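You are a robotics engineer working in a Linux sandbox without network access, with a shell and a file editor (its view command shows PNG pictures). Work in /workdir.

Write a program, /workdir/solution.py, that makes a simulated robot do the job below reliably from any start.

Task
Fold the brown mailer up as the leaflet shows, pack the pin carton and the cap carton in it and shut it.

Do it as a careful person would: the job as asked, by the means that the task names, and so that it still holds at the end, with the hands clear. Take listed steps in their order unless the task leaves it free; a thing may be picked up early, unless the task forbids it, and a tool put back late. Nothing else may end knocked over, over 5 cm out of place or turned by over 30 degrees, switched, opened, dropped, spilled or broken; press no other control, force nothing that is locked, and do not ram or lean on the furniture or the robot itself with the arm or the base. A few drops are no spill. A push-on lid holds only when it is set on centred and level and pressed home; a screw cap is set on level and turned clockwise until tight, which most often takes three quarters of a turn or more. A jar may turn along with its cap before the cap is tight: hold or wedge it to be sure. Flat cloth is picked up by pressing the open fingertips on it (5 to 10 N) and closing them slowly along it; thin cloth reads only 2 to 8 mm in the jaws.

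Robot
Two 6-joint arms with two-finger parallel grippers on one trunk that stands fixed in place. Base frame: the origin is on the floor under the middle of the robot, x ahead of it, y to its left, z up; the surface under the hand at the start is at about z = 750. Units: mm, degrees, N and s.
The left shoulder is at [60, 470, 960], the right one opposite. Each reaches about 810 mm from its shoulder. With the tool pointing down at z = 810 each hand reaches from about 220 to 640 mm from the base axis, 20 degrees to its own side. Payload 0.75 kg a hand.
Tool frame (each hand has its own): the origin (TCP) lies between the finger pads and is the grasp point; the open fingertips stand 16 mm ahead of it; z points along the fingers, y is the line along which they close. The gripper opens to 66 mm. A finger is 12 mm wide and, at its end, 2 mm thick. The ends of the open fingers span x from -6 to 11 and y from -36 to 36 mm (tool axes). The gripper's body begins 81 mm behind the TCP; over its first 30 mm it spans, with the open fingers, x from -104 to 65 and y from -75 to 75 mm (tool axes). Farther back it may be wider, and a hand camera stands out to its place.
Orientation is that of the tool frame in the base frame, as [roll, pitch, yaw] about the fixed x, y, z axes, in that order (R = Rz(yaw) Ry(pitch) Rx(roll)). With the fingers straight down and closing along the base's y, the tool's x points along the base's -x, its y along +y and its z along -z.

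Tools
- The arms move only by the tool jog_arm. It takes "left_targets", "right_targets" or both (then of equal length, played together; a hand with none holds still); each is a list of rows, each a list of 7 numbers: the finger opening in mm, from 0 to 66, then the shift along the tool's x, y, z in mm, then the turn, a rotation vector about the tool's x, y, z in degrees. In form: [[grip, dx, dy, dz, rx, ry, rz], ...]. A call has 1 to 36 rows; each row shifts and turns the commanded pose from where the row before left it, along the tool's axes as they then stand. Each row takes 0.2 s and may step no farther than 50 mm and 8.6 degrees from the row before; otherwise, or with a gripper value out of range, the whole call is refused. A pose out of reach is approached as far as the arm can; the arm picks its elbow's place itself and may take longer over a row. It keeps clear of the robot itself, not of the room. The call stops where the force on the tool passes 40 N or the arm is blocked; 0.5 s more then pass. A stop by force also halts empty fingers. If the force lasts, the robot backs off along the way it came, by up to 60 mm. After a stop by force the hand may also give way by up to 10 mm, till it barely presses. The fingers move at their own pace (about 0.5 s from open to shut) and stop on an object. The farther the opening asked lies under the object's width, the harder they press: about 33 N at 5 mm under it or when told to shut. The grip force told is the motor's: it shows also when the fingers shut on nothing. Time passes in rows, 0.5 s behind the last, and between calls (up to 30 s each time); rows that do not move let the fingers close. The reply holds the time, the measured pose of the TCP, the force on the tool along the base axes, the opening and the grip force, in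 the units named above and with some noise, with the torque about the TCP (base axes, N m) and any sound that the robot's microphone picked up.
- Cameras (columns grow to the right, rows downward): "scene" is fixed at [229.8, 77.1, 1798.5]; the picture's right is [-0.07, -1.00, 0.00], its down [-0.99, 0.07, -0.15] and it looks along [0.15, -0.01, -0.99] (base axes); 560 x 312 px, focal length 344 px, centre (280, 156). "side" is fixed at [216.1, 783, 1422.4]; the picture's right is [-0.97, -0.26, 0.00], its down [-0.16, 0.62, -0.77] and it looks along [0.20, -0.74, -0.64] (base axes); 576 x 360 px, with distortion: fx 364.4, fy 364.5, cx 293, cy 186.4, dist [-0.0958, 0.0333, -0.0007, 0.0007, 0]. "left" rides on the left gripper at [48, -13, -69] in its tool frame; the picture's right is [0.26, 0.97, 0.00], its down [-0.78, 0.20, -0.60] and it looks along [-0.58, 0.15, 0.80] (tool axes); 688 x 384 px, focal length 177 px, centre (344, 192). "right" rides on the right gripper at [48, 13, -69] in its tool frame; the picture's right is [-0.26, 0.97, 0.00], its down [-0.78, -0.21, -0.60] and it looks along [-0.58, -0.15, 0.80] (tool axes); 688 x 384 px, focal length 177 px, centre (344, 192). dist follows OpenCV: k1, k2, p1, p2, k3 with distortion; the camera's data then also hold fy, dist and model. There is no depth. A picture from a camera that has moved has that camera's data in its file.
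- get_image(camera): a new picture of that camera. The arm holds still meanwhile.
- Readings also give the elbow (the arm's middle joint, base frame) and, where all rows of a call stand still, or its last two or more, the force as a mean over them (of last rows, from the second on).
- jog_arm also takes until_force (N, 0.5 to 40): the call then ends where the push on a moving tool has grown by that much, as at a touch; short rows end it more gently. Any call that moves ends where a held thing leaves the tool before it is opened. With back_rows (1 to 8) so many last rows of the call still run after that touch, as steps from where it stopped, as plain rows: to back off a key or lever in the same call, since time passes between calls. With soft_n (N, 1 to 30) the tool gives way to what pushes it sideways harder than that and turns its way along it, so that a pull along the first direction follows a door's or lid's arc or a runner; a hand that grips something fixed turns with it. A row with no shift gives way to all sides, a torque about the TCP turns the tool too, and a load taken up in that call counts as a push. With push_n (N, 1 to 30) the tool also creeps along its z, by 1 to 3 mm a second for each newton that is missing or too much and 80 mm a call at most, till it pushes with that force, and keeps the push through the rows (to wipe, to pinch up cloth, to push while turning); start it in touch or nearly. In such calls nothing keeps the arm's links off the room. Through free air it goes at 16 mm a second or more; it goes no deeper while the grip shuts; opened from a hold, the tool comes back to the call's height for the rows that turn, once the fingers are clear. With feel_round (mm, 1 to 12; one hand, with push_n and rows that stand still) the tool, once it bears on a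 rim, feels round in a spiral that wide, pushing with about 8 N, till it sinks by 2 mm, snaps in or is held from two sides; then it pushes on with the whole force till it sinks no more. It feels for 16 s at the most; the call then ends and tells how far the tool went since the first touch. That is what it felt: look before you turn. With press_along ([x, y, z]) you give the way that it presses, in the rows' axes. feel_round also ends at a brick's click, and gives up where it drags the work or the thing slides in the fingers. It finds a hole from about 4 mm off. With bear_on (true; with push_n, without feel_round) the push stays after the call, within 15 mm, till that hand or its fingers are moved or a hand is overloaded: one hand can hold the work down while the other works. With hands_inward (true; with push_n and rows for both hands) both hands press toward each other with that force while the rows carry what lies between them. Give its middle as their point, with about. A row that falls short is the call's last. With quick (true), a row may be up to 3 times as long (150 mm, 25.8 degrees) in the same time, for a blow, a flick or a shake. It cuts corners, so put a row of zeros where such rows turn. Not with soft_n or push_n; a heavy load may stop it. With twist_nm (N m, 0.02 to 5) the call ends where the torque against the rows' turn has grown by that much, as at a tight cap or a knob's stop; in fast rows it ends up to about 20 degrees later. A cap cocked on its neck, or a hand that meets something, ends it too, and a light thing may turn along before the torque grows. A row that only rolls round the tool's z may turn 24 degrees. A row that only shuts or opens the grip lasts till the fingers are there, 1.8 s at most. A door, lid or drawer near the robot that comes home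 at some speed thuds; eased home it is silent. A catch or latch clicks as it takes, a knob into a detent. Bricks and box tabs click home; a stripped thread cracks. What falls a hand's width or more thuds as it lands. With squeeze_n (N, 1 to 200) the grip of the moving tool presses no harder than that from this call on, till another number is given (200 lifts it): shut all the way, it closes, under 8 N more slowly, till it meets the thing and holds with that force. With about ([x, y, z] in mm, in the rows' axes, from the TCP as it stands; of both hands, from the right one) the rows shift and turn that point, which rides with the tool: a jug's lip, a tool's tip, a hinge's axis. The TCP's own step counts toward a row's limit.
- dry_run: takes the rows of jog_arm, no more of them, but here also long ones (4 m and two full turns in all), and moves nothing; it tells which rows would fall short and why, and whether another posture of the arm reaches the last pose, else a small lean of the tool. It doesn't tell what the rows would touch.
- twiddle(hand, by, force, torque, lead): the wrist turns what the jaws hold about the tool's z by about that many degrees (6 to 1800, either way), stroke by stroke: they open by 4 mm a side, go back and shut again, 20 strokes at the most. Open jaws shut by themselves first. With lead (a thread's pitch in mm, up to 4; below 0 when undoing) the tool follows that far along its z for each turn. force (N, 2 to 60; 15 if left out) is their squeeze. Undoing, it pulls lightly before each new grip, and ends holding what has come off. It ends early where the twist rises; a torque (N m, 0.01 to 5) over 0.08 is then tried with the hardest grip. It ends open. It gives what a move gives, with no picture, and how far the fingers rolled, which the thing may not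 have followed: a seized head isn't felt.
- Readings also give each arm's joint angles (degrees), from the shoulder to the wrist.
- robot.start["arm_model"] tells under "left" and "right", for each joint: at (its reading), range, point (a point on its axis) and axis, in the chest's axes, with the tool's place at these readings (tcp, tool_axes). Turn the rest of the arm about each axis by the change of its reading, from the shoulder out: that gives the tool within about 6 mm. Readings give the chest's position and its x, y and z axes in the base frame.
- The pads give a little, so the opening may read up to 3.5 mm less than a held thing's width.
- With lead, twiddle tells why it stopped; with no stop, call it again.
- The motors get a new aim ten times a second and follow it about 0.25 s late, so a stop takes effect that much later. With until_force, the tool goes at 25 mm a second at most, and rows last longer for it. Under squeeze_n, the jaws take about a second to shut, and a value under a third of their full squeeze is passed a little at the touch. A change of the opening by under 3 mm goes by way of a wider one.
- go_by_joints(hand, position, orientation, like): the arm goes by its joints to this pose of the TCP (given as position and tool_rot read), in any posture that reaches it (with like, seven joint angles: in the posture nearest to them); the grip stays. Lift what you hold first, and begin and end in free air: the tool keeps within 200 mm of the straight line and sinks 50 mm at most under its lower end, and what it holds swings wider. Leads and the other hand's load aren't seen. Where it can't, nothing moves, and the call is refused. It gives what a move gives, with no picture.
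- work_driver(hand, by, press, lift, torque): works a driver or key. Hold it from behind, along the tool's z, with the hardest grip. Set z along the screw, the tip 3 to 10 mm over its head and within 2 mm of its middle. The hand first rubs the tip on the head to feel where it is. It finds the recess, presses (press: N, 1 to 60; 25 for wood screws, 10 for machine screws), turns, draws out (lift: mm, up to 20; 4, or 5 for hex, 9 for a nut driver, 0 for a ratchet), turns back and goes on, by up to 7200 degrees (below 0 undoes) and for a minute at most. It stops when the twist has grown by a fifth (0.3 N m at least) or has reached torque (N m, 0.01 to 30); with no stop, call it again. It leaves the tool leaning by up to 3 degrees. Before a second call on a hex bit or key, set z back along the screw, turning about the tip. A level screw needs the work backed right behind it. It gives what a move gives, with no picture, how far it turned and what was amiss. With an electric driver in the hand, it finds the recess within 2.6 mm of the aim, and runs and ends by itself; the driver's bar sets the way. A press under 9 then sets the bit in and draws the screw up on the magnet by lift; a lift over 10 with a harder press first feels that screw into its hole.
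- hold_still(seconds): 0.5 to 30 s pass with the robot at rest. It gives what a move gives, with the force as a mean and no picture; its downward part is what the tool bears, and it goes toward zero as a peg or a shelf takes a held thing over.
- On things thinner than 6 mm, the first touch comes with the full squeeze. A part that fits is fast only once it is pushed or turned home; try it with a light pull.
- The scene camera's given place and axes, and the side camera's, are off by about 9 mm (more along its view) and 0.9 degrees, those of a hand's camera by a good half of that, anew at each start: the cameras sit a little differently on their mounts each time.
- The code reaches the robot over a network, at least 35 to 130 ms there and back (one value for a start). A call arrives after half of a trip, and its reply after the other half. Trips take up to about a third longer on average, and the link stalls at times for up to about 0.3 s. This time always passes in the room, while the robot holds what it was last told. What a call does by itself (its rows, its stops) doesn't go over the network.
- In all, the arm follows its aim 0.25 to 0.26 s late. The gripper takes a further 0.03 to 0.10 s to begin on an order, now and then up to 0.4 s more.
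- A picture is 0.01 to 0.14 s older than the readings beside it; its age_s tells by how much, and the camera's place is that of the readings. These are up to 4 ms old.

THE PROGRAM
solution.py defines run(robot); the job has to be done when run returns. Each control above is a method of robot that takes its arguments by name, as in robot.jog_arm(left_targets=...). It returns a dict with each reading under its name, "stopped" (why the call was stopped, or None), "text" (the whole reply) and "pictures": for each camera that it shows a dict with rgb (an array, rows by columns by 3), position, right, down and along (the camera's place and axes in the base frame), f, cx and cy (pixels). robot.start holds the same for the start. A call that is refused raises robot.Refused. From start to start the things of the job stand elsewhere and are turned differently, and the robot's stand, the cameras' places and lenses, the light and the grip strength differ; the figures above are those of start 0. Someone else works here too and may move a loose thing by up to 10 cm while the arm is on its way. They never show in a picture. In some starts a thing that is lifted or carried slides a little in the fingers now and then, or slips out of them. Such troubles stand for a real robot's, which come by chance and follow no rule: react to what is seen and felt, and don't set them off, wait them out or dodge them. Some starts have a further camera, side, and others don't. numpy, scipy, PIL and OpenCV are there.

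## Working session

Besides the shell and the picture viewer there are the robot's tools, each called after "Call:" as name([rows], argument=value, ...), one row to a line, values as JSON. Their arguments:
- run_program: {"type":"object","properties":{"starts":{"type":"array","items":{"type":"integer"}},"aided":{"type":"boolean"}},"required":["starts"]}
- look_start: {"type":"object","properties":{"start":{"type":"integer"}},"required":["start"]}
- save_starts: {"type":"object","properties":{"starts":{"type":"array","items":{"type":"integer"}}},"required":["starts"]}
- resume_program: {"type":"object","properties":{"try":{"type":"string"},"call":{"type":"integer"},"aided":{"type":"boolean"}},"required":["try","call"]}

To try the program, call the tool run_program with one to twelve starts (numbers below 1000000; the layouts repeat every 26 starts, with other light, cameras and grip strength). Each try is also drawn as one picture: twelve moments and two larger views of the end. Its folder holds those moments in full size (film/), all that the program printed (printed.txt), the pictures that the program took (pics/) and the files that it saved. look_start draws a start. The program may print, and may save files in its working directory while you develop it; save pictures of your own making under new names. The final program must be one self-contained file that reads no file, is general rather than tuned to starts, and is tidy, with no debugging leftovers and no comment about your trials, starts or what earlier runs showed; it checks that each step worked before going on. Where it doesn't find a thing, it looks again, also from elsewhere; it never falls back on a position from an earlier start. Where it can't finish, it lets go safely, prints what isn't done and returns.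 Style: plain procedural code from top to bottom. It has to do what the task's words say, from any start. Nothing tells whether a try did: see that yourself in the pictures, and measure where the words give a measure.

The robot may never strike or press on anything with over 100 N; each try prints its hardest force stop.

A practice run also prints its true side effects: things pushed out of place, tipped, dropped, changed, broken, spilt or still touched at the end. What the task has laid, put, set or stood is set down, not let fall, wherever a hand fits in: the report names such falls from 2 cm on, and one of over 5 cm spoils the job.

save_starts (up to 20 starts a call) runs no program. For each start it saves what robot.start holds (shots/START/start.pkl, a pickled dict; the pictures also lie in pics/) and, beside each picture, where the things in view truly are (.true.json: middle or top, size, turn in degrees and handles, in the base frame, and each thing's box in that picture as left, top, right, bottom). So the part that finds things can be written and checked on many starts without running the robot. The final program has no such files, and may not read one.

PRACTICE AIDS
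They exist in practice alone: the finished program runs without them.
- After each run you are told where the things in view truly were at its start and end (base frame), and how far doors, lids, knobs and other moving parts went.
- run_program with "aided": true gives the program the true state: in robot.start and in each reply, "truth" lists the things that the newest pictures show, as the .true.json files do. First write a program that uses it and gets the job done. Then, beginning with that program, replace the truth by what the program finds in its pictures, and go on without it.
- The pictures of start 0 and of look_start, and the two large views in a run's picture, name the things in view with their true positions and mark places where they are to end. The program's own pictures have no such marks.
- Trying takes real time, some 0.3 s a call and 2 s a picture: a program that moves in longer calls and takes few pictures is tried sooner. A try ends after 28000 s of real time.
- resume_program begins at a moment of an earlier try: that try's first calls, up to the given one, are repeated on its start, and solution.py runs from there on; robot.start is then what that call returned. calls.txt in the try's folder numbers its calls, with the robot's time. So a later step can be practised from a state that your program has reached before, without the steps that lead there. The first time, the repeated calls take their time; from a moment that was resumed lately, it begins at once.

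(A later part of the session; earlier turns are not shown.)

```bash
cd /workdir; ls; wc -l src/*.py; cat mk.sh; cat src/c_fold.py
```

```text
__pycache__
lg
mk.sh
pics
runs
shots
solution.py
src
src_062
src_064
src_066
src_067
src_071
src_072
start0
tools
view
  315 src/a_core.py
  358 src/b_see.py
  432 src/c_fold.py
  215 src/d_pack.py
  156 src/e_shut.py
   67 src/f_main.py
   90 src/z_dev.py
 1633 total
#!/bin/bash
cat /workdir/src/[a-y]_*.py /workdir/src/z_dev.py - > /workdir/solution.py; python3 -m py_compile /workdir/solution.py

# ---------------------------------------------------------------- handling the card

HOME = np.array([378.0, 0.0, 0.0])                          # where both arms reach all of the box


def on_flap(crease, outwards, radius, degrees, behind=0.0):
    """A point of a flap that is hinged on the table at crease and lay towards outwards; behind is off its outer face."""
    return np.array([*crease, CARD / 2]) + swing(outwards, degrees, radius, -behind)


def swing(outwards, degrees, along=0.0, across=0.0):
    """A vector given along a rising flap, from its crease outwards, and across it, the way it folds."""
    out, cos, sin = heading(outwards), np.cos(np.radians(degrees)), np.sin(np.radians(degrees))
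    return along * (cos * out + sin * UP) + across * (cos * UP - sin * out)


def on_panel(panel, point, angles, behind=0.0):
    """Where a point of the flat blank is at these fold angles; behind is off the panel's outer face."""
    rotation, origin = panel_poses(angles)[panel]
    return rotation @ [*point, -behind] + origin


def handle(panel, point, inwards, angles, flip=1):
    """The pose of a hand that pinches a panel at a point of the flat blank, fingers pointing towards inwards."""
    rotation, origin = panel_poses(angles)[panel]
    along = heading(inwards)
    return rotation @ [*point, CARD / 2] + origin, rotation @ np.stack([np.cross(flip * UP, along), flip * UP, along], 1)


def hold(hand, spot, rotation, force):
    """Press the fingertips on the card, so that it stays put while the other hand folds."""
    spot = np.array([*spot, CARD])
    move(hand, [way(spot + 10 * UP - 25 * rotation[:, 2], rotation, 0)], pace=35)
    move(hand, [way(spot + 8 * UP)], pace=12)
    move(hand, [way(spot, push=-force * UP)], pace=3); tell('hold', hand)


def let_go(hand, rise=70):
    move(hand, [way(push=np.zeros(3)), way(where(hand) + 10 * UP), way(where(hand) + 10 * UP + rise * backwards(hand))], pace=15)


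def pin_floor(hand):
    rotation = own(hand, 92, 46, 180)
    jump(hand, (15, 170 * SIDE[hand], 95), rotation, grip=0)
    move(hand, [way((20, 120 * SIDE[hand], 45), rotation)], pace=30)
    hold(hand, (21, 67 * SIDE[hand]), rotation, 15)


def pin_side(hand):
    rotation = own(hand, 90, 46, 180)
    jump(hand, (0, 190 * SIDE[hand], 90), rotation, grip=0)
    hold(hand, (0, 131 * SIDE[hand]), rotation, 19)


def pinch(hand, panel):
    move(hand, [way(grip=12), way(grip=0), way(), way()], pace=10); tell('pinch ' + panel, hand)
    require(opening(hand) > 1, 'the %s is not in the fingers' % panel)


def drag(goal, tolerance):
    """Press both hands on the flat blank, either side of its middle, and slide it over the table to goal = (x, y, yaw)."""
    spots = {hand: np.array([80, 105 * side, CARD]) for hand, side in SIDE.items()}
    postures = [(65, 18, 180), (85, 33, 180), (115, 28, 180), (100, 40, 180)]
    for _ in range(3):
        if np.abs((STATE['box'] - goal) / tolerance).max() < 1:
            return
        leans = {}
        for hand in SIDE:
            easy = [each for each in (own(hand, *posture) for posture in postures)
                    if all(within_reach(hand, to_base(spots[hand] + rise * UP, box), each)
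                           for box in np.linspace(STATE['box'], goal, 5) for rise in (0, 40))]
            require(easy, 'the mailer lies out of reach')
            leans[hand] = easy[0]
            jump(hand, spots[hand] + (0, 50 * SIDE[hand], 110), box_axes().T @ leans[hand], grip=0)
        check_place()
        for hand in SIDE:
            hold(hand, spots[hand][:2], box_axes().T @ leans[hand], 10)
        touched = {hand: where(hand) for hand in SIDE}
        boxes = np.linspace(STATE['box'], goal, 3 + int(np.linalg.norm((STATE['box'] - goal) * (1, 1, 2.4)) / 7))
        paths, pulls = {}, {}
        for hand in SIDE:
            points = np.array([to_box(to_base(spots[hand], box)) for box in boxes])
            pulls[hand] = [4.2 * step / np.linalg.norm(step) - 10 * UP for step in np.diff(points, axis=0)]
            paths[hand] = plan(hand, [way(push=pulls[hand][0])] + [way(point, push=pull) for point, pull in zip(points[1:], pulls[hand])])
        play(paths)
        STATE['box'] = np.array(goal, float); tell('dragged', 'left'); tell('', 'right')
        short = {hand: np.clip(touched[hand] - where(hand), -15, 15) * (1, 1, 0) for hand in SIDE}
        play({hand: plan(hand, [way(spots[hand] + share * short[hand]) for share in (0.4, 0.8, 1.2)] + [way(), way()]
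                         + [way(spots[hand], push=-10 * UP)], pace=30) for hand in SIDE}); tell('dragged', 'left'); tell('', 'right')
        for hand in SIDE:
            let_go(hand, 90)
            jump(hand, (0, 280 * SIDE[hand], 170), own(hand, 90, 30, 180))
        locate()
    require(np.abs((STATE['box'] - goal) / tolerance).max() < 1.6, 'the mailer did not slide into place')


def lid_grasp(hand, back=0):
    """The pose that pinches the upright lid from the side, or holds it leaning back by so many degrees."""
    angles = {**STATE['angles'], 'back wall': angle('back wall') - back}
    return handle('lid', (160, 58 * SIDE[hand]), -108 * SIDE[hand], angles, SIDE[hand])


def pinch_lid(hand):
    point, rotation = lid_grasp(hand)
    jump(hand, point - 170 * rotation[:, 2], rotation, grip=50)
    check_place()
    move(hand, [way(*lid_grasp(hand))], pace=20)
    pinch(hand, 'lid')


def leave_lid(hand):
    move(hand, [way(grip=50), way(), way(where(hand) + 170 * backwards(hand))], pace=20)


def slide_by_lid(goal, tolerance):
    """Slide the mailer by its upright lid to goal = (x, y, yaw)."""
    for _ in range(3):
        if np.abs((STATE['box'] - goal) / tolerance).max() < 1:
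            return
        hand = 'left' if STATE['box'][1] > -40 else 'right'
        pinch_lid(hand)
        STATE['box'] = np.array(goal, float)
        point, rotation = lid_grasp(hand)
        move(hand, [way(point + UP, rotation)], pace=9); tell('slid', hand)
        leave_lid(hand)
        locate()
    require(np.abs((STATE['box'] - goal) / tolerance).max() < 1.6, 'the mailer did not slide into place')


def peel(hand, crease, outwards, length, rotation, force):
    """Bend a flat flap up a little: the lower fingertip slides along the table, leans on its edge and lifts it by friction."""
    out = heading(outwards)
    finger = -1 if rotation[2, 1] > 0 else 1
    edge = on_flap(crease, outwards, length + 1, 0)
    move(hand, [way(edge + 10 * out + 30 * UP, rotation, 66)], finger, pace=35)
    move(hand, [way(edge + 10 * out + 6 * UP)], finger, pace=12)
    move(hand, [way(edge + 9 * out - UP, push=-3 * UP)], finger, pace=3); tell('down', hand, finger)
    bias = (where(hand, finger) - edge)[2] * UP
    move(hand, [way(edge + bias, push=-3 * UP - 2.5 * out), way(push=-2.5 * UP - (force + 1.5) * out)], finger, pace=3); tell('edge', hand, finger)
    bias += np.clip((where(hand, finger) - edge) @ out, -4, 4) * out
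    move(hand, [way(edge + bias), way(edge + bias + 4 * UP, push=-force * out)], finger, pace=1)
    move(hand, [way(on_flap(crease, outwards, length + 1, each) + bias, push=swing(outwards, each, -force, 1))
                for each in range(8, 49, 4)], finger, pace=2.5); tell('peel', hand, finger)
    pause(2)
    move(hand, [way(push=np.zeros(3)), way(on_flap(crease, outwards, length + 18, 36))], finger, pace=10); tell('set', hand, finger)


# ---------------------------------------------------------------- the back and front walls

def swing_back_wall():
    """The right hand takes the lid by its wing and swings lid and back wall far over; card keeps only part of a fold.

    On the way it bends the wing straight again, so that the side flap can pass it later."""
    def grasp(degrees, inwards):
        angles = {'back wall': degrees, 'lid': np.interp(degrees, [50, 130], [0, -8]),
                  'right wing': np.interp(degrees, [0, 70, 85], [45, 0, -14])}
        return handle('right wing', (170, -87), inwards, angles, -1)

    jump('left', (150, 60, 110), tilted(90, 40))
    jump('right', (173, -150, 110), tilted(-90, 35), -1)
    check_place()
    hold('left', (168, 20), tilted(90, 40), 18)
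    peel('right', (175, -76.9), -90, 49.5, tilted(-90, 35), 7)
    move('right', [way((160, -170, 90))], -1)
    point, rotation = grasp(0, 80)
    jump('right', (160, -170, 90), rotation, 1)
    move('right', [way((168, -143, 8))], 1, pace=15)
    move('right', [way((168, -138, 2)), way((170, -105, 2)), way((170, -95, 4)), way((170, -86, 7))], 1, pace=5); tell('under', 'right', 1)
    require(np.linalg.norm(lag('right')) < 15, 'the wing did not come up')
    move('right', [way(grip=10)], 1, pace=7)
    move('right', [way(point, rotation, 0), way(), way()], pace=5); tell('clamp', 'right')
    require(opening('right') > 1, 'the wing is not in the fingers')
    let_go('left')
    pin_side('left')
    move('right', [way(*grasp(each, 80)) for each in range(5, 26, 5)]
         + [way(grip=10), way(), way(), way(*grasp(30, 110)), way(grip=0), way(), way()]
         + [way(*grasp(each, 110), push=swing(0, each, 0, each / 70)) for each in range(35, 136, 5)], pace=11); tell('140', 'right')
    pause(6)
    move('right', [way(*grasp(each, 110), push=np.zeros(3)) for each in range(130, 76, -5)] + [way(grip=40), way((60, -190, 160))], pace=15); tell('back', 'right')
    STATE['angles'].update({'back wall': 72, 'right wing': 0})


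def behind_back_wall(hand, degrees, b=66, behind=4, rise=0, force=0):
    """The waypoint at which the shut fingers bear on the back wall from behind, just under the lid."""
    towards, lean = (np.interp(degrees, [80, 105, 140], values) for values in ([58, 48, 40], [61, 48, 30]))
    point = on_panel('back wall', (102, SIDE[hand] * b), {'back wall': degrees}, behind) + rise * UP
    return way(point, own(hand, towards, lean, 172), 0, swing(0, degrees, 0, force))


def get_behind_back_wall(hand):
    start = min(angle('back wall'), 78)
    jump(hand, (20, 240 * SIDE[hand], 130), own(hand, 70, 50, 180), grip=0)
    move(hand, [behind_back_wall(hand, start, *each) for each in ((190, 18, 30), (120, 16), (66, 12))], pace=25); tell('behind', hand)
    return start


def leave_back_wall(hand):
    move(hand, [behind_back_wall(hand, 82, *each) for each in ((66, 12), (130, 18), (200, 20, 50))], pace=15); tell('back', hand)


def press_back_wall():
    """Press the back wall over from behind, farther than the lid can lever it."""
    start = get_behind_back_wall('right')
    move('right', [behind_back_wall('right', each, force=each / 100) for each in np.linspace(start, 139, 11)], pace=6); tell('140', 'right')
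    move('right', [way(where('right') + swing(0, 140, 0, 10), push=swing(0, 158, 0, 14))], pace=3); tell('147', 'right')
    pause(18)
    move('right', [behind_back_wall('right', each) for each in range(140, 85, -6)], pace=15)
    leave_back_wall('right')
    STATE['angles'].update({'back wall': 86, 'left back ear': -10, 'right back ear': -10})


def prop_back_wall(hand):
    """Nudge the back wall upright; a fold that has been pushed open stays slack until then."""
    get_behind_back_wall(hand)
    move(hand, [behind_back_wall(hand, 84), behind_back_wall(hand, 94, force=1)], pace=4); tell('prop', hand)
    move(hand, [behind_back_wall(hand, 82)], pace=2)
    leave_back_wall(hand)
    STATE['angles']['back wall'] = 87


def raise_back_wall():
    stands = [one_of('back wall', 0, 20, 40, 55, 70, 80, 88)]
    locate(None, stands)
    if angle('back wall') < 30:
        STATE['angles'] = {}
        drag((max(326, STATE['first x'] - 50), 0, 0), (10, 14, 4))
        swing_back_wall()
    else:
        pin_side('left')
    locate('right', stands)
    require(angle('back wall') > 30, 'the back wall did not come up')
    press_back_wall()
    locate('right', stands)
    require(angle('back wall') > 78, 'the back wall springs back too far')
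    let_go('left')


def wedge_front_wall():
    """Tip the mailer back by its lid, put the right hand's lower fingertip under the front wall and pin the floor down again."""
    rotation = tilted(180, 24, -90)
    pinch_lid('left')
    jump('right', (-110, -150, 130), rotation, 1, 66)
    move('right', [way((-120, 24, 85))], 1, pace=40)
    move('left', [way(*lid_grasp('left', each)) for each in range(5, 36, 5)], pace=6); tell('tipped', 'left')
    move('right', [way((-120, 24, 35)), way((-114, 24, 17)), way((-92, 24, 13))], 1, pace=8); tell('under', 'right', 1)
    move('left', [way(*lid_grasp('left', each)) for each in range(30, 4, -5)], pace=5); tell('lowered', 'left')
    leave_lid('left')
    pin_floor('left')


def swing_front_wall():
    crease = (-51.5, 24)

    def at(degrees, force):
        radius, lean, grip = (np.interp(degrees, [20, 40, 70, 115], values)
                              for values in ([42, 43, 47, 47], [24, 30, 38, 50], [66, 66, 55, 26]))
        return way(on_flap(crease, 180, radius, degrees), tilted(180, lean, -90), grip, swing(180, degrees, 0, force))

    move('right', [at(each, each / 70) for each in range(20, 46, 5)], 1, pace=5); tell('45', 'right', 1)
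    move('right', [at(each, each / 70) for each in range(50, 141, 5)] + [at(146, 9)], 1, pace=7); tell('140', 'right', 1)
    pause(14)
    move('right', [at(140, 0), way(on_flap(crease, 180, 52, 115, 2), grip=50), way(on_flap(crease, 180, 60, 80, 6), grip=66),
                   way((-90, 10, 110)), way((-80, -150, 140))], 1, pace=12); tell('front', 'right', 1)


def raise_front_wall():
    stands = [one_of('front wall', 0, 25, 45, 60, 75, 87)]
    locate(None, stands)
    slide_by_lid((416, 5, 0), (9, 15, 5))
    locate('right', stands)
    wedge_front_wall()
    swing_front_wall()
    locate('right', stands)
    require(angle('front wall') > 78, 'the front wall does not stand')
    STATE['angles'].update({'left front ear': -8, 'right front ear': -8})
    let_go('left', 130)
    rest('left')


# ---------------------------------------------------------------- the ears and the side walls

def press_down(hand, force, home):
    """With a wall in the fingers: slide the box home if it has strayed, and press it on the table."""
    if np.abs((STATE['box'] - home) / (10, 12, 3.5)).max() > 1:
        position, rotation = STATE[hand]['goal']
        point, rotation = to_box(position + rotation @ fingertip(0, 0)), box_axes().T @ rotation
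        STATE['box'] = home
        move(hand, [way(point, rotation)], pace=7)
    move(hand, [way(push=-force * UP)]); tell('press', hand)


def front_wall_grasp(hand, degrees):
    point, rotation = handle('front wall', (-88, 34 * SIDE[hand]), -32 * SIDE[hand], {'front wall': degrees}, SIDE[hand])
    return point + 16 * rotation[:, 2], rotation


def clamp_front_wall(hand, degrees):
    """Pinch the front wall from above and press it down, which holds the box and leaves its inside free."""
    if STATE[hand]['holds'] != 'front wall':
        free_hand(OTHER[hand])
        locate()
        point, rotation = front_wall_grasp(hand, 86)
        jump(hand, point - 146 * rotation[:, 2] - (10, 0, 0), rotation, grip=50)
        check_place()
        move(hand, [way(point - 86 * rotation[:, 2] - (6, 0, 0), rotation)], pace=30)
        move(hand, [way(point)], pace=15)
        pinch(hand, 'front wall')
        STATE[hand]['holds'] = 'front wall'
        press_down(hand, 19, HOME)
    move(hand, [way(*front_wall_grasp(hand, degrees))], pace=2)
    STATE['angles']['front wall'] = degrees


def free_hand(hand):
    if STATE[hand]['holds']:
        release(hand)
    rest(hand)


def fold_ear(hand, end):
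    panel, side = hand + ' %s ear' % end, SIDE[hand]

    def at(degrees, behind=4, shift=(0, 0, 0)):
        radius = np.interp(degrees, [30, 80, 110, 145], [31, 26, 30, 38])
        spot = (51.5 + np.interp(degrees, [-10, 60, 150], [10, 19, 13]) if end == 'back' else -65, side * (84.8 + radius))
        towards = np.interp(degrees, [0, 60], [78, 106])
        rotation = own(hand, towards, 54, towards - 3) if end == 'back' else own(hand, np.interp(degrees, [0, 60], [98, 90]), 47, 195)
        return way(on_panel(panel, spot, {**STATE['angles'], panel: degrees}, behind) + np.array(shift) * [1, side, 1], rotation, 0)

    jump(hand, *at(-20, 30, (0, 120, 90))[:2], grip=0)
    move(hand, [at(-20, 30, (0, 80, 45)), at(-20, 30, (0, 40, 8)), at(-20, 30, (0, 9, 0))], pace=30)
    for first in range(-18, 120, 56):
        move(hand, [at(each) for each in range(first, first + 57, 8)], pace=7); tell('%d' % (first + 56), hand)
        require(np.linalg.norm(lag(hand)) < 17, 'the %s jams' % panel)
    STATE['angles'][panel] = 85
    pause(7)
    move(hand, [at(125, 6), at(105, 7), at(85, 8), at(76, 12, (0, 12, 2)), at(76, 12, (0, 80, 55)), at(76, 12, (0, 120, 100))], pace=12); tell(panel, hand)


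def fold_ears(hand):
    ears = [hand + ' back ear', hand + ' front ear']
    clamp_front_wall(OTHER[hand], 86)
    locate(hand)
    if angle('back wall') < 75:
        prop_back_wall(hand)
    for end, ear in zip(('back', 'front'), ears):
        if angle(ear) < 50:
            fold_ear(hand, end)
    locate(hand, [one_of(ear, 85, 10, -10) for ear in ears])
    require(all(angle(ear) > 50 for ear in ears), 'an ear still stands out')


def side_wall(hand, outer, top, inner):
    return {hand + ' outer wall': outer, hand + ' wall top': top, hand + ' inner wall': inner}


def side_wall_way(hand, b, z, lean, tilt, grip):
    """A waypoint of the fingertip that bears on the side flap; once the wall is up, the other one goes down outside it."""
    return way((tilt / 4, SIDE[hand] * b, z), turn([0, -tilt, 0]) @ own(hand, 90, lean, 180), grip)


def lift_side_wall(hand):
    """Get the fingertips under the side flap and push it up and over the ears."""
    side = SIDE[hand]
    jump(hand, (-22, 260 * side, 110), own(hand, 90, 33, 180), grip=66)
    for _ in range(2):
        peel(hand, (-26, 152 * side), 90 * side, 58, own(hand, 90, 30, 180), 5)
    move(hand, [way((-10, 230 * side, 40), own(hand, 90, 44, 180), 0), way((-10, 224 * side, 6))], -side, pace=15)
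    move(hand, [way((-8, 220 * side, 2.5)), way((0, 201 * side, 2.5))], -side, pace=4); tell('low', hand, -side)
    move(hand, [side_wall_way(hand, *each) for each in ((200, 6, 46, 0, 0), (189, 35, 46, 0, 0), (162, 67, 46, 0, 0), (118, 84, 48, 0, 0),
                                                        (89, 78, 48, 0, 55), (75, 70, 48, 0, 50), (52, 66, 35, 6, 45))], -side, pace=7); tell('over', hand, -side)
    require(np.linalg.norm(lag(hand)) < 16, 'the side flap caught on something')
    choose([take('scene'), take(hand)], [side_wall(hand, 90, 50, 30), side_wall(hand, 0, 0, 0)])
    if angle(hand + ' outer wall') == 0:
        STATE['angles'].update({hand + ' back ear': 45, hand + ' front ear': 45})
        raise Trouble('the side flap did not come up, perhaps because an ear stands over it')


def lock_side_wall(hand):
    """Comb the inner wall down, pinch both and rock the hand: outwards lifts the tab over the floor, inwards presses it into its slot."""
    side = SIDE[hand]

    def at(lean, width, grip=0, height=24):
        return way((11, side * (89.5 - width / 2), height), turn([-side * lean, 0, 0]) @ turn([0, -36, 0]) @ tilted(0, 0), grip)

    STATE['locking'] = hand
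    for each in ((54, 54, 27, 14, 38), (60, 42, 20, 22, 30), (67, 34, 11, 31, 21)):
        move(hand, [side_wall_way(hand, *each)], -side, pace=5); tell('comb', hand, -side)
    move(hand, [at(6, 28, 28, 26), at(0, 24, 24)], pace=5)
    move(hand, [way(grip=0), way(), way(), way()], pace=30); tell('pinch', hand)
    for out, back in ((5, -7), (10, -10), (12, -12)):
        move(hand, [at(out, 13)], pace=3); tell('out', hand)
        if opening(hand) < 14:
            move(hand, [at(0, 10), at(back, 10)], pace=3); tell('in', hand)
        if hand in STATE['locked']:
            break
    move(hand, [at(0, 10), at(0, 10, 30), at(5, 10, 30, 55), at(18, 6, 30, 78), way((-15, side * 150, 130))], pace=15); tell('locked', hand)


def seat_side_wall(hand):
    """Press the shut fingers across the wall's top, so that the tab goes right down in its slot."""
    spot, rotation = np.array([-5, 70 * SIDE[hand], 57]), own(hand, 90, 46, 180)
    jump(hand, spot + (0, 40 * SIDE[hand], 55), rotation, grip=0)
    move(hand, [way(spot + 15 * UP, rotation)], pace=15)
    move(hand, [way(spot), way(push=-9 * UP)], pace=3); tell('seat', hand)
    pause(2)
    let_go(hand); tell('seated')


def roll_side_wall(hand):
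    stands = [[side_wall(hand, *each) for each in ((88, 82, 98), (80, 45, 100), (55, 35, 40), (50, 5, 3), (25, 10, 15), (0, 0, 0))],
              one_of(hand + ' wing', 0, 20, 45, 75)]
    if min(angle(hand + ' back ear'), angle(hand + ' front ear')) < 50:
        fold_ears(hand)
    clamp_front_wall(OTHER[hand], 91)
    locate(hand, stands)
    if angle(hand + ' outer wall') < 70:
        STATE['locked'].discard(hand)
        if angle('back wall') < 87 and not STATE['locked']:
            prop_back_wall(hand)
        lift_side_wall(hand)
    elif hand not in STATE['locked']:
        point, rotation, grip, _ = side_wall_way(hand, 54, 54, 27, 14, 38)
        jump(hand, (-25, 130 * SIDE[hand], 130), rotation, -SIDE[hand], grip)
        move(hand, [way(point + 30 * UP)], -SIDE[hand])
    if hand not in STATE['locked']:
        lock_side_wall(hand)
        locate(hand, stands)
    require(hand in STATE['locked'] and angle(hand + ' outer wall') > 70, 'its tab did not click home')
    seat_side_wall(hand)
    STATE['angles'].update(side_wall(hand, 90, 90, 90))
```

```bash
cd /workdir; cat src/a_core.py src/f_main.py src/z_dev.py
```

```text
import re

import numpy as np
import cv2
from scipy.ndimage import map_coordinates
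from scipy.optimize import least_squares
from scipy.spatial.transform import Rotation

# ---------------------------------------------------------------- the arms

TABLE = 750.0
UPPER_ARM, FOREARM, HAND = 305.9, 300.0, 199.8
SIDE = {'left': 1, 'right': -1}
OTHER = {'left': 'right', 'right': 'left'}
GIVE = np.array([1.2, 0.22, 0.23, 4.0, 1.2, 4.0])           # degrees a joint yields per N m
GRIPPER = np.array([(x, side * y, z) for x, y, z in ((-25, 60, -50), (28, 60, -50), (-20, 76, -72), (22, 76, -72), (65, 22, -72),
                                                     (-110, 22, -93)) for side in (1, -1)], float)
UP = np.array([0.0, 0.0, 1.0])
STATE = {}


class Trouble(Exception):
    """A step did not work."""


def turn(vector):
    return Rotation.from_rotvec(np.array(vector, float), degrees=True).as_matrix()


def turn_of(matrix):
    return Rotation.from_matrix(matrix).as_rotvec(degrees=True)


def heading(degrees):
    return np.array([np.cos(np.radians(degrees)), np.sin(np.radians(degrees)), 0.0])


def shoulder(hand):
    return np.array([60.0, 470.0 * SIDE[hand], 960.0])


def forward(hand, q):
    """TCP pose at the joint angles q, with a point on each joint's axis and the axis itself."""
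    waist = turn([0, 0, q[0]])
    elbow = shoulder(hand) + UPPER_ARM * (waist @ turn([0, q[1] + 11.31 - 90, 0]))[:, 0]
    fore = waist @ turn([0, q[1] + q[2] - 90, 0])
    wrist = elbow + FOREARM * fore[:, 0]
    rolled = fore @ turn([q[3], 0, 0])
    end = rolled @ turn([0, q[4], 0]) @ turn([q[5], 0, 0])
    points = np.array([shoulder(hand), shoulder(hand), elbow, wrist, wrist, wrist])
    axes = np.array([UP, waist[:, 1], waist[:, 1], fore[:, 0], rolled[:, 1], end[:, 0]])
    return wrist + HAND * end[:, 0], np.stack([-end[:, 2], end[:, 1], end[:, 0]], 1), points, axes


def inverse(hand, position, rotation):
    """Joint angles for a TCP pose, elbow up and wrist bent down."""
    wrist = position - HAND * rotation[:, 2] - shoulder(hand)
    reach = min(np.linalg.norm(wrist), UPPER_ARM + FOREARM - 0.01)
    rise = np.degrees(np.arctan2(wrist[2], np.hypot(wrist[0], wrist[1])))
    upper = rise + np.degrees(np.arccos((UPPER_ARM ** 2 + reach ** 2 - FOREARM ** 2) / (2 * UPPER_ARM * reach)))
    lower = rise - np.degrees(np.arccos((FOREARM ** 2 + reach ** 2 - UPPER_ARM ** 2) / (2 * FOREARM * reach)))
    waist = np.degrees(np.arctan2(wrist[1], wrist[0]))
    m = (turn([0, 0, waist]) @ turn([0, -lower, 0])).T @ np.stack([rotation[:, 2], rotation[:, 1], -rotation[:, 0]], 1)
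    bends = np.degrees([np.arctan2(m[1, 0], -m[2, 0]), np.arccos(np.clip(m[0, 0], -1, 1)), np.arctan2(m[0, 1], m[0, 2])])
    return np.array([waist, 90 - 11.31 - upper, upper + 11.31 - lower, *bends])


def slack(hand, q):
    """How far each joint sags from its aim under the arm's weight, and how far it trails when moving, in degrees."""
    position, _, points, axes = forward(hand, q)
    elbow, wrist = points[2], points[3]
    weights = [(7.8, (points[0] + elbow) / 2), (7.4, (elbow + wrist) / 2), (7.8, (wrist + position) / 2 - 15 * axes[5])]
    at_shoulder, at_elbow = (sum(weight * np.cross(UP, centre - points[joint]) @ axes[joint] / 1000
                                 for weight, centre in weights[joint - 1:]) for joint in (1, 2))
    return (np.array([0, 0.171 * at_shoulder, 0.15 * at_elbow, 0, 0.05, 0]),
            np.array([0.25, 0.1 * at_shoulder, 0.15 * at_elbow, 0.12, 0.12, 0.3]))


def comfortable(q):
    return q[1] < 68 and 22 < q[2] < 172 and abs(q[3]) < 168 and 10 < q[4] < 120 and abs(q[5]) < 168


def within_reach(hand, point, rotation):
    """Whether a fingertip pose of the base frame is easy on the joints and keeps the gripper clear of the robot's own stand."""
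    q = inverse(hand, point - rotation @ fingertip(0, 0), rotation)
    position, axes = forward(hand, q - STATE[hand]['offsets'])[:2]
    corners = position + GRIPPER @ axes.T
    return (comfortable(q) and q[2] > 36 and 17 < q[4] < 112 and abs(q[5]) < 155
            and np.linalg.norm(np.maximum(corners[:, ::2] - (180, 865), 0), axis=1).min() > 25)


def read_pose(hand):
    reply = STATE['reply']
    return np.array(reply[hand + '_position']), Rotation.from_euler('xyz', reply[hand + '_tool_rot'], degrees=True).as_matrix()


def true_joints(hand):
    return inverse(hand, *read_pose(hand)) + STATE[hand]['offsets']


def to_base(point, box=None):
    x, y, yaw = STATE['box'] if box is None else box
    return np.array([x, y, TABLE]) + turn([0, 0, yaw]) @ np.array(point, float)


def to_box(point):
    x, y, yaw = STATE['box']
    return turn([0, 0, -yaw]) @ (np.array(point, float) - [x, y, TABLE])


def box_axes():
    return turn([0, 0, STATE['box'][2]])


def tilted(towards, lean, camera=180):
    """Tool orientation in the mailer's axes: camera towards one heading, then the body leaning towards another."""
    x = heading(camera)
    return turn(lean * heading(towards + 90)) @ np.stack([x, np.cross(x, UP), -UP], 1)


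def own(hand, towards, lean, camera):
    """A tool orientation given for the left hand, mirrored for the right one."""
    return tilted(SIDE[hand] * towards, lean, SIDE[hand] * camera)


def fingertip(finger, grip):
    """The end of one finger (finger is +1 or -1 along the tool's y), or the point between both (0), in tool axes."""
    return np.array([3.0, finger * (grip / 2 + 1), 16.0])


def where(hand, finger=0):
    """Where a fingertip is now, in the mailer's frame."""
    position, rotation = forward(hand, true_joints(hand))[:2]
    return to_box(position + rotation @ fingertip(finger, STATE['reply'][hand + '_grip_width']))


def opening(hand):
    return STATE['reply'][hand + '_grip_width']


def send(control, **arguments):
    try:
        reply = STATE['reply'] = getattr(STATE['robot'], control)(**arguments)
    except STATE['robot'].Refused as refusal:
        raise Trouble('%s was refused: %s' % (control, refusal))
    if 'heard: click' in reply['text']:
        STATE['locked'].add(STATE['locking'])
    return reply


def require(condition, complaint):
    if not condition:
        raise Trouble(complaint)


def aim_again(hand, aim):
    """Set a hand's commanded pose outright; after a stop the robot has put it wherever the hand was."""
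    q = inverse(hand, *aim)
    flip = -SIDE[hand]
    return not send('go_by_joints', hand=hand, position=aim[0].tolist(),
                    orientation=Rotation.from_matrix(aim[1]).as_euler('xyz', degrees=True).tolist(),
                    like=[float(v) for v in (flip * q[0], q[1], 0, q[2], flip * q[3], q[4], flip * q[5])])['stopped']


def take_aim():
    """Make sure of both hands' commanded poses, from which all rows count."""
    for hand in SIDE:
        require(any(aim_again(hand, STATE[hand]['aim']) for _ in range(3)), 'the %s arm is blocked' % hand)


def note_stop():
    """After a stop the robot aims at where its hands are."""
    for hand in SIDE:
        STATE[hand].update(aim=read_pose(hand), goal=forward(hand, true_joints(hand))[:2], push=np.zeros(3))


def play(paths):
    """Send one arm, or both together, through lists of (joint angles, finger opening)."""
    rows = {hand: [] for hand in paths}
    aims = [{hand: STATE[hand]['aim'] for hand in SIDE}]
    for stations in zip(*paths.values()):
        steps = {}
        for hand, (q, grip) in zip(paths, stations):
            position, rotation = forward(hand, q)[:2]
            steps[hand] = (grip, position - aims[-1][hand][0], turn_of(aims[-1][hand][1].T @ rotation))
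        parts = 1 + int(max(max(np.linalg.norm(shift) / 48, np.linalg.norm(twist) / 8.4) for _, shift, twist in steps.values()))
        for _ in range(parts):
            aims.append(dict(aims[-1]))
            for hand, (grip, shift, twist) in steps.items():
                position, rotation = aims[-1][hand]
                rows[hand].append([float(v) for v in (grip, *(rotation.T @ shift / parts), *(twist / parts))])
                aims[-1][hand] = (position + shift / parts, rotation @ turn(twist / parts))
    done = 0
    try:
        while done < len(aims) - 1:
            reply = send('jog_arm', **{hand + '_targets': rows[hand][done:done + 36] for hand in paths})
            if 'left the tool' in (reply['stopped'] or ''):
                require(not any(STATE[hand]['holds'] == 'carton' for hand in paths), 'a carton slipped out of the fingers')
                done += int(re.search(r'row (\d+)', reply['stopped']).group(1))
                tell('lost', list(paths)[0])
                require(any(all(aim_again(hand, aims[done][hand]) for hand in SIDE) for _ in range(5)), 'the arms did not go on')
            else:
                require(not reply['stopped'], reply['stopped'])
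                require('out of reach' not in reply['text'], 'a pose was out of reach')
                done += 36
    except Trouble:
        note_stop()
        raise
    for hand in SIDE:
        STATE[hand]['aim'] = aims[-1][hand]
    for hand in set(SIDE) - set(paths):
        if STATE[hand]['holds'] in ('front wall', 'side wall') and lag(hand)[2] < -8:
            STATE[hand]['goal'] = forward(hand, true_joints(hand))[:2]
            raise Trouble('the %s slid in the fingers that hold it' % STATE[hand]['holds'])


def jump(hand, point, rotation, finger=0, grip=None):
    """Go by the joints, through free air, to put a fingertip at a point of the mailer's frame."""
    arm = STATE[hand]
    grip = arm['grip'] if grip is None else grip
    rotation = box_axes() @ rotation
    position = to_base(point) - rotation @ fingertip(finger, grip)
    q = inverse(hand, position, rotation)
    DEVHOOK(hand, q, None)
    require(comfortable(q), 'the %s hand cannot reach there' % hand)
    first, last = inverse(hand, *arm['aim']), q - arm['offsets'] - slack(hand, q)[0]
    count = int(max(np.linalg.norm(position - arm['goal'][0]) / 40, np.linalg.norm(last - first) / 7.5)) + 2
    arm.update(goal=(position, rotation), grip=grip, push=np.zeros(3))
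    play({hand: [(each, grip) for each in np.linspace(first, last, count + 1)[1:]]})


def way(point=None, rotation=None, grip=None, push=None):
    """A waypoint in the mailer's frame; what is left out stays as it was. push is the force to exert there."""
    return point, rotation, grip, push


def plan(hand, ways, finger=0, pace=20.0):
    """The path that leads a fingertip through the waypoints, pace mm a row, making up for the joints' sag, friction and give."""
    arm = STATE[hand]
    position, rotation = arm['goal']
    grip, push = arm['grip'], arm['push']
    stations = []
    for point, new_rotation, new_grip, new_push in ways:
        start = position + rotation @ fingertip(finger, grip)
        shift = np.zeros(3) if point is None else to_base(point) - start
        twist = np.zeros(3) if new_rotation is None else turn_of(box_axes() @ new_rotation @ rotation.T)
        widen = 0 if new_grip is None else new_grip - grip
        more = np.zeros(3) if new_push is None else box_axes() @ np.array(new_push, float) - push
        count = int(np.ceil(max(np.linalg.norm(shift) / pace, np.linalg.norm(twist) / min(6, pace / 1.5),
                                np.linalg.norm(more) / 4, abs(widen) / (pace if finger else 30), 0.1)))
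        for share in np.arange(1, count + 1) / count:
            turned = turn(share * twist) @ rotation
            tip = start + share * shift
            width = float(np.clip(grip + share * widen, 0, 66))
            stations.append((tip - turned @ fingertip(finger, width), turned, width, push + share * more, tip))
        position, rotation, grip, push = stations[-1][:4]
    DEVHOOK(hand, stations, finger)
    before = inverse(hand, *arm['goal']) if arm['push'].any() else true_joints(hand)
    drive = np.zeros(6)
    path = []
    for position, rotation, grip, push, tip in stations:
        q = inverse(hand, position, rotation)
        require(comfortable(q), 'the %s hand cannot reach there' % hand)
        points, axes = forward(hand, q)[2:]
        drive = np.clip(drive + (q - before) / 0.12, -1, 1)
        sag, trail = slack(hand, q)
        settled = q - arm['offsets'] - sag + GIVE * (np.cross(tip - points, push) * axes).sum(1) / 1000
        path.append((settled + drive * trail, grip))
        before = q
    arm.update(goal=(position, rotation), grip=grip, push=push)
    return path + [path[-1], (settled, grip)]


def move(hand, ways, finger=0, pace=20.0):
    play({hand: plan(hand, ways, finger, pace)})


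def lag(hand):
    """How far the fingertips are from where they were sent, in the mailer's axes."""
    position, rotation = STATE[hand]['goal']
    return where(hand) - to_box(position + rotation @ fingertip(0, 0))


def backwards(hand):
    return -box_axes().T @ STATE[hand]['goal'][1][:, 2]


def pause(seconds):
    send('hold_still', seconds=seconds)


def rest(hand):
    """Take a hand up and out to its own side, where it hides nothing."""
    point = np.array([300.0, 520 * SIDE[hand], TABLE + 230])
    if np.linalg.norm(to_base(where(hand)) - point) > 50:
        jump(hand, to_box(point), box_axes().T @ tilted(0, 0))


def release(hand):
    """Open the fingers a little and draw them back along their own line."""
    STATE[hand]['holds'] = None
    move(hand, [way(where(hand), push=np.zeros(3)), way(grip=min(66, opening(hand) + 26)), way(), way(where(hand) + 75 * backwards(hand)),
                way(where(hand) + 130 * backwards(hand))])


def wake(robot):
    STATE.clear()
    STATE.update(robot=robot, reply=robot.start, box=np.zeros(3), angles={}, locking=None, locked=set())
    for hand in SIDE:
        picture = robot.start['pictures'][hand]
        position, rotation = read_pose(hand)
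        axes = np.stack([picture['right'], picture['down'], picture['along']], 1)
        STATE[hand] = dict(offsets=np.zeros(6), mount=np.zeros(6), aim=(position, rotation), goal=(position, rotation), grip=66.0,
                           push=np.zeros(3), holds=None,
                           camera=(rotation.T @ (np.array(picture['position']) - position), rotation.T @ axes))

# ---------------------------------------------------------------- the job

def back_off():
    """Set down or let go of whatever the hands hold, and take them away; the one that holds the box down goes last."""
    for hand in sorted(SIDE, key=lambda each: STATE[each]['push'][2], reverse=True):
        try:
            if STATE[hand]['holds'] == 'carton' and holding(hand):
                tip = where(hand)
                if abs(tip[1]) < 170 and tip[2] > 30:
                    move(hand, [way((tip[0], tip[1], 85)), way((0, 190 * SIDE[hand], 85))])
                move(hand, [way((*where(hand)[:2], 6))], pace=8)
            if where(hand)[2] < 190:
                release(hand)
                move(hand, [way(where(hand) + (0, 40 * SIDE[hand], 40))])
        except Trouble as trouble:
            print('The %s hand could not draw back: %s' % (hand, trouble))
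        STATE[hand]['holds'] = None
    try:
        for hand in SIDE:
            rest(hand)
        take_aim()
    except Trouble as trouble:
        print('The hands could not go to rest: %s' % trouble)


def attempt(title, step, *arguments):
    """Try a step a few times; each step begins by looking at how things stand and ends by checking its result."""
    for _ in range(6):
        try:
            step(*arguments)
            return True
        except Trouble as trouble:
            print('Trying to %s: %s' % (title, trouble)); tell()
            back_off()
    return False


def find_blank():
    calibrate()
    STATE['first x'] = STATE['box'][0]


STEPS = [('find the blank', find_blank),
         ('move the pin carton aside', clear_carton, 'left'),
         ('move the cap carton aside', clear_carton, 'right'),
         ('raise the back wall', raise_back_wall),
         ('raise the front wall', raise_front_wall),
         ('fold in the right ears', fold_ears, 'right'),
         ('fold in the left ears', fold_ears, 'left'),
         ('roll the left side wall over', roll_side_wall, 'left'),
         ('roll the right side wall over', roll_side_wall, 'right'),
         ('pack the pin carton', pack, 'left'),
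         ('pack the cap carton', pack, 'right'),
         ('fold the tuck flap and the left wing', fold_flaps, 'left'),
         ('fold the right wing', fold_flaps, 'right'),
         ('shut the lid', shut_lid)]


def run(robot):
    wake(robot)
    for number, step in enumerate(STEPS):
        if not attempt(*step):
            print('Not done: ' + '; '.join(each[0] for each in STEPS[number:]))
            return
    back_off()
    print('The mailer is folded, packed and shut.')

# ================= development only
import pickle, glob
np.set_printoptions(suppress=True, precision=1, linewidth=150)
import builtins
say = builtins.print
def logprint(*a):
    with open('log.txt', 'a') as f: say(*a, file=f)
DEV = dict(n=0, log=[], truth={})
class Proxy:
    def __init__(s, r): s.r = r; s.start = r.start; s.Refused = r.Refused
    def __getattr__(s, k):
        def call(**kw):
            r = getattr(s.r, k)(**kw); DEV['n'] += 1
            DEV['truth'] = {t['name']: t for t in r.get('truth', [])} or DEV['truth']
            if k == 'get_image':
                pickle.dump((r, {a: b for a, b in STATE.items() if a not in ('robot', 'reply')}), open('p%d_%s.pkl' % (DEV['n'], kw['camera']), 'wb'))
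            else:
                snd = [l[:200] for l in r['text'].split('\n') if any(w in l.lower() for w in ('sound', 'heard', 'short', 'reach', 'clear of'))]
                if snd: print('   #', DEV['n'], *snd)
                DEV['log'].append((DEV['n'], k, {h: dict(STATE[h]) for h in SIDE}, {a: b for a, b in r.items() if a not in ('pictures', 'text')}))
            return r
        return call
SH = {'left':'L','right':'R','front':'f','back':'b','outer':'out','inner':'in','wall':'','ear':'e','top':'top','lid':'lid','wing':'w','tuck':'tuck','flap':''}
def f0(v, n=0): return '(' + ' '.join('%.*f' % (n, x) for x in v) + ')'
def parts():
    o = []; s = ''
    for n, t in DEV['truth'].items():
        if 'now' in t and abs(t['now']) > 1 and not any(w in n for w in DEV.get('hide', ())): o.append(''.join(SH[w] for w in n.split()[2:]) + '=%d' % round(t['now']))
        elif n == 'brown mailer':
            q = to_box(t['centre']); s = '[%d %d %d y%d%s] ' % (round(q[0]), round(q[1]), round(q[2]), round(t['yaw'] + 90 - STATE['box'][2]), ' t%d' % t['tilt'] if t['tilt'] > 1 else '')
    return s + ' '.join(sorted(o))
def felt(hand): return box_axes().T @ np.array(STATE['reply'][hand + '_ft_force'])
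def tell(tag='', h=None, finger=0):
    s = '%d %s' % (DEV['n'], tag)
    if h:
        p, R = STATE[h]['goal']; g = to_box(p + R @ fingertip(finger, STATE[h]['grip'])); w = where(h, finger)
        s += ' %s%s e%s F%s' % (h[0], f0(w), f0(w - g, 1), f0(felt(h)))
        if STATE[h]['grip'] < STATE['reply'][h + '_grip_width'] - 1: s += ' g%.1f' % STATE['reply'][h + '_grip_width']
    print(s, parts())
def ang(n): return DEV['truth'].get('brown mailer '+n,{}).get('now',-999)
def pic(c, tag=''):
    STATE['robot'].get_image(camera=c); tell('pic ' + c + ' ' + tag)
def mark(name):
    pickle.dump(({a: b for a, b in STATE.items() if a not in ('robot', 'reply')}, DEV['n']), open('mark_%s.pkl' % name, 'wb')); print('== mark', name, 'call', DEV['n'])
def rundir(run):
    r = str(run).split('.'); return glob.glob('/workdir/runs/%03d_' % int(r[0]) + ('start' + r[1] if r[1:] else '*'))[0]
def resume(robot, run, name):
    st, DEV['n'] = pickle.load(open(rundir(run) + '/mark_%s.pkl' % name, 'rb'))
    STATE.update(st); STATE.update(robot=Proxy(robot), reply=robot.start); DEV['truth'] = {t['name']: t for t in robot.start.get('truth', [])}
def begin(robot):
    wake(Proxy(robot)); DEV['truth'] = {t['name']: t for t in robot.start.get('truth', [])}
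def run(robot):
    globals()['print'] = logprint
    try: trial(robot)
    except Trouble as e: say('TROUBLE', e); tell()
    finally: pickle.dump(DEV['log'], open('log.pkl', 'wb'))
def dry(hand, point, R, grip, finger):
    R = box_axes() @ R; p = to_base(point) - R @ fingertip(finger, grip); p0, R0 = read_pose(hand)
    r = STATE['robot'].r.dry_run(**{hand + '_targets': [[float(grip), *map(float, R0.T @ (p - p0)), *map(float, turn_of(R0.T @ R))]]})
    return r['text']
def retruth(off=(2,0)):
    t = DEV['truth']['brown mailer']; STATE['box'] = np.array([t['centre'][0]+off[0], t['centre'][1]+off[1], t['yaw']+90.])
def DEVHOOK(*a): pass
def resume_pic(robot, run, n):
    st = pickle.load(open(glob.glob(rundir(run) + '/p%d_*.pkl' % n)[0], 'rb'))[1]; DEV['n'] = n
    STATE.update(st); STATE.update(robot=Proxy(robot), reply=robot.start); DEV['truth'] = {t['name']: t for t in robot.start.get('truth', [])}

def true_carton(hand):
    t = DEV['truth'][CARTONS[hand][0]]; return to_box(t['centre'])[:2], t['yaw'] - STATE['box'][2]
def cartons(): print('  ', *['%s%s y%d t%d' % (n[:3], f0(to_box(t['centre'])), t['yaw'] - STATE['box'][2], t['tilt']) for n, t in DEV['truth'].items() if 'carton' in n])

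def report(views, share):
    s = 'LOC %s %s sh%.2f' % ('+'.join(v['name'][0] for v in views), f0(STATE['box'], 1), share)
    s += ' {' + ' '.join(''.join(SH[w] for w in n.split()) + '=%d' % round(a) for n, a in sorted(STATE['angles'].items()) if abs(a) > 2 and (len(views) > 1 or n.split()[0] not in SIDE)) + '}'
    tell(s)
def chain(robot, first=0, last=99, tries=4):
    import time
    t0 = time.time()
    for k, (title, step, *args) in enumerate(STEPS[first:last], first):
        n = 0
        for n in range(tries):
            try: step(*args); break
            except Trouble as e: print('!! %s: %s' % (title, e)); tell(); DEV.setdefault('fails', []).append('%d:%s' % (k, str(e)[:50])); back_off()
        else:
            print('GAVE UP', k, title); break
        mark('s%d' % k)
    else:
        if last >= len(STEPS): back_off()
    say('SUMMARY step', k, 't', STATE['reply']['t'], 'real', int(time.time() - t0), DEV.get('fails', ''), parts())
```

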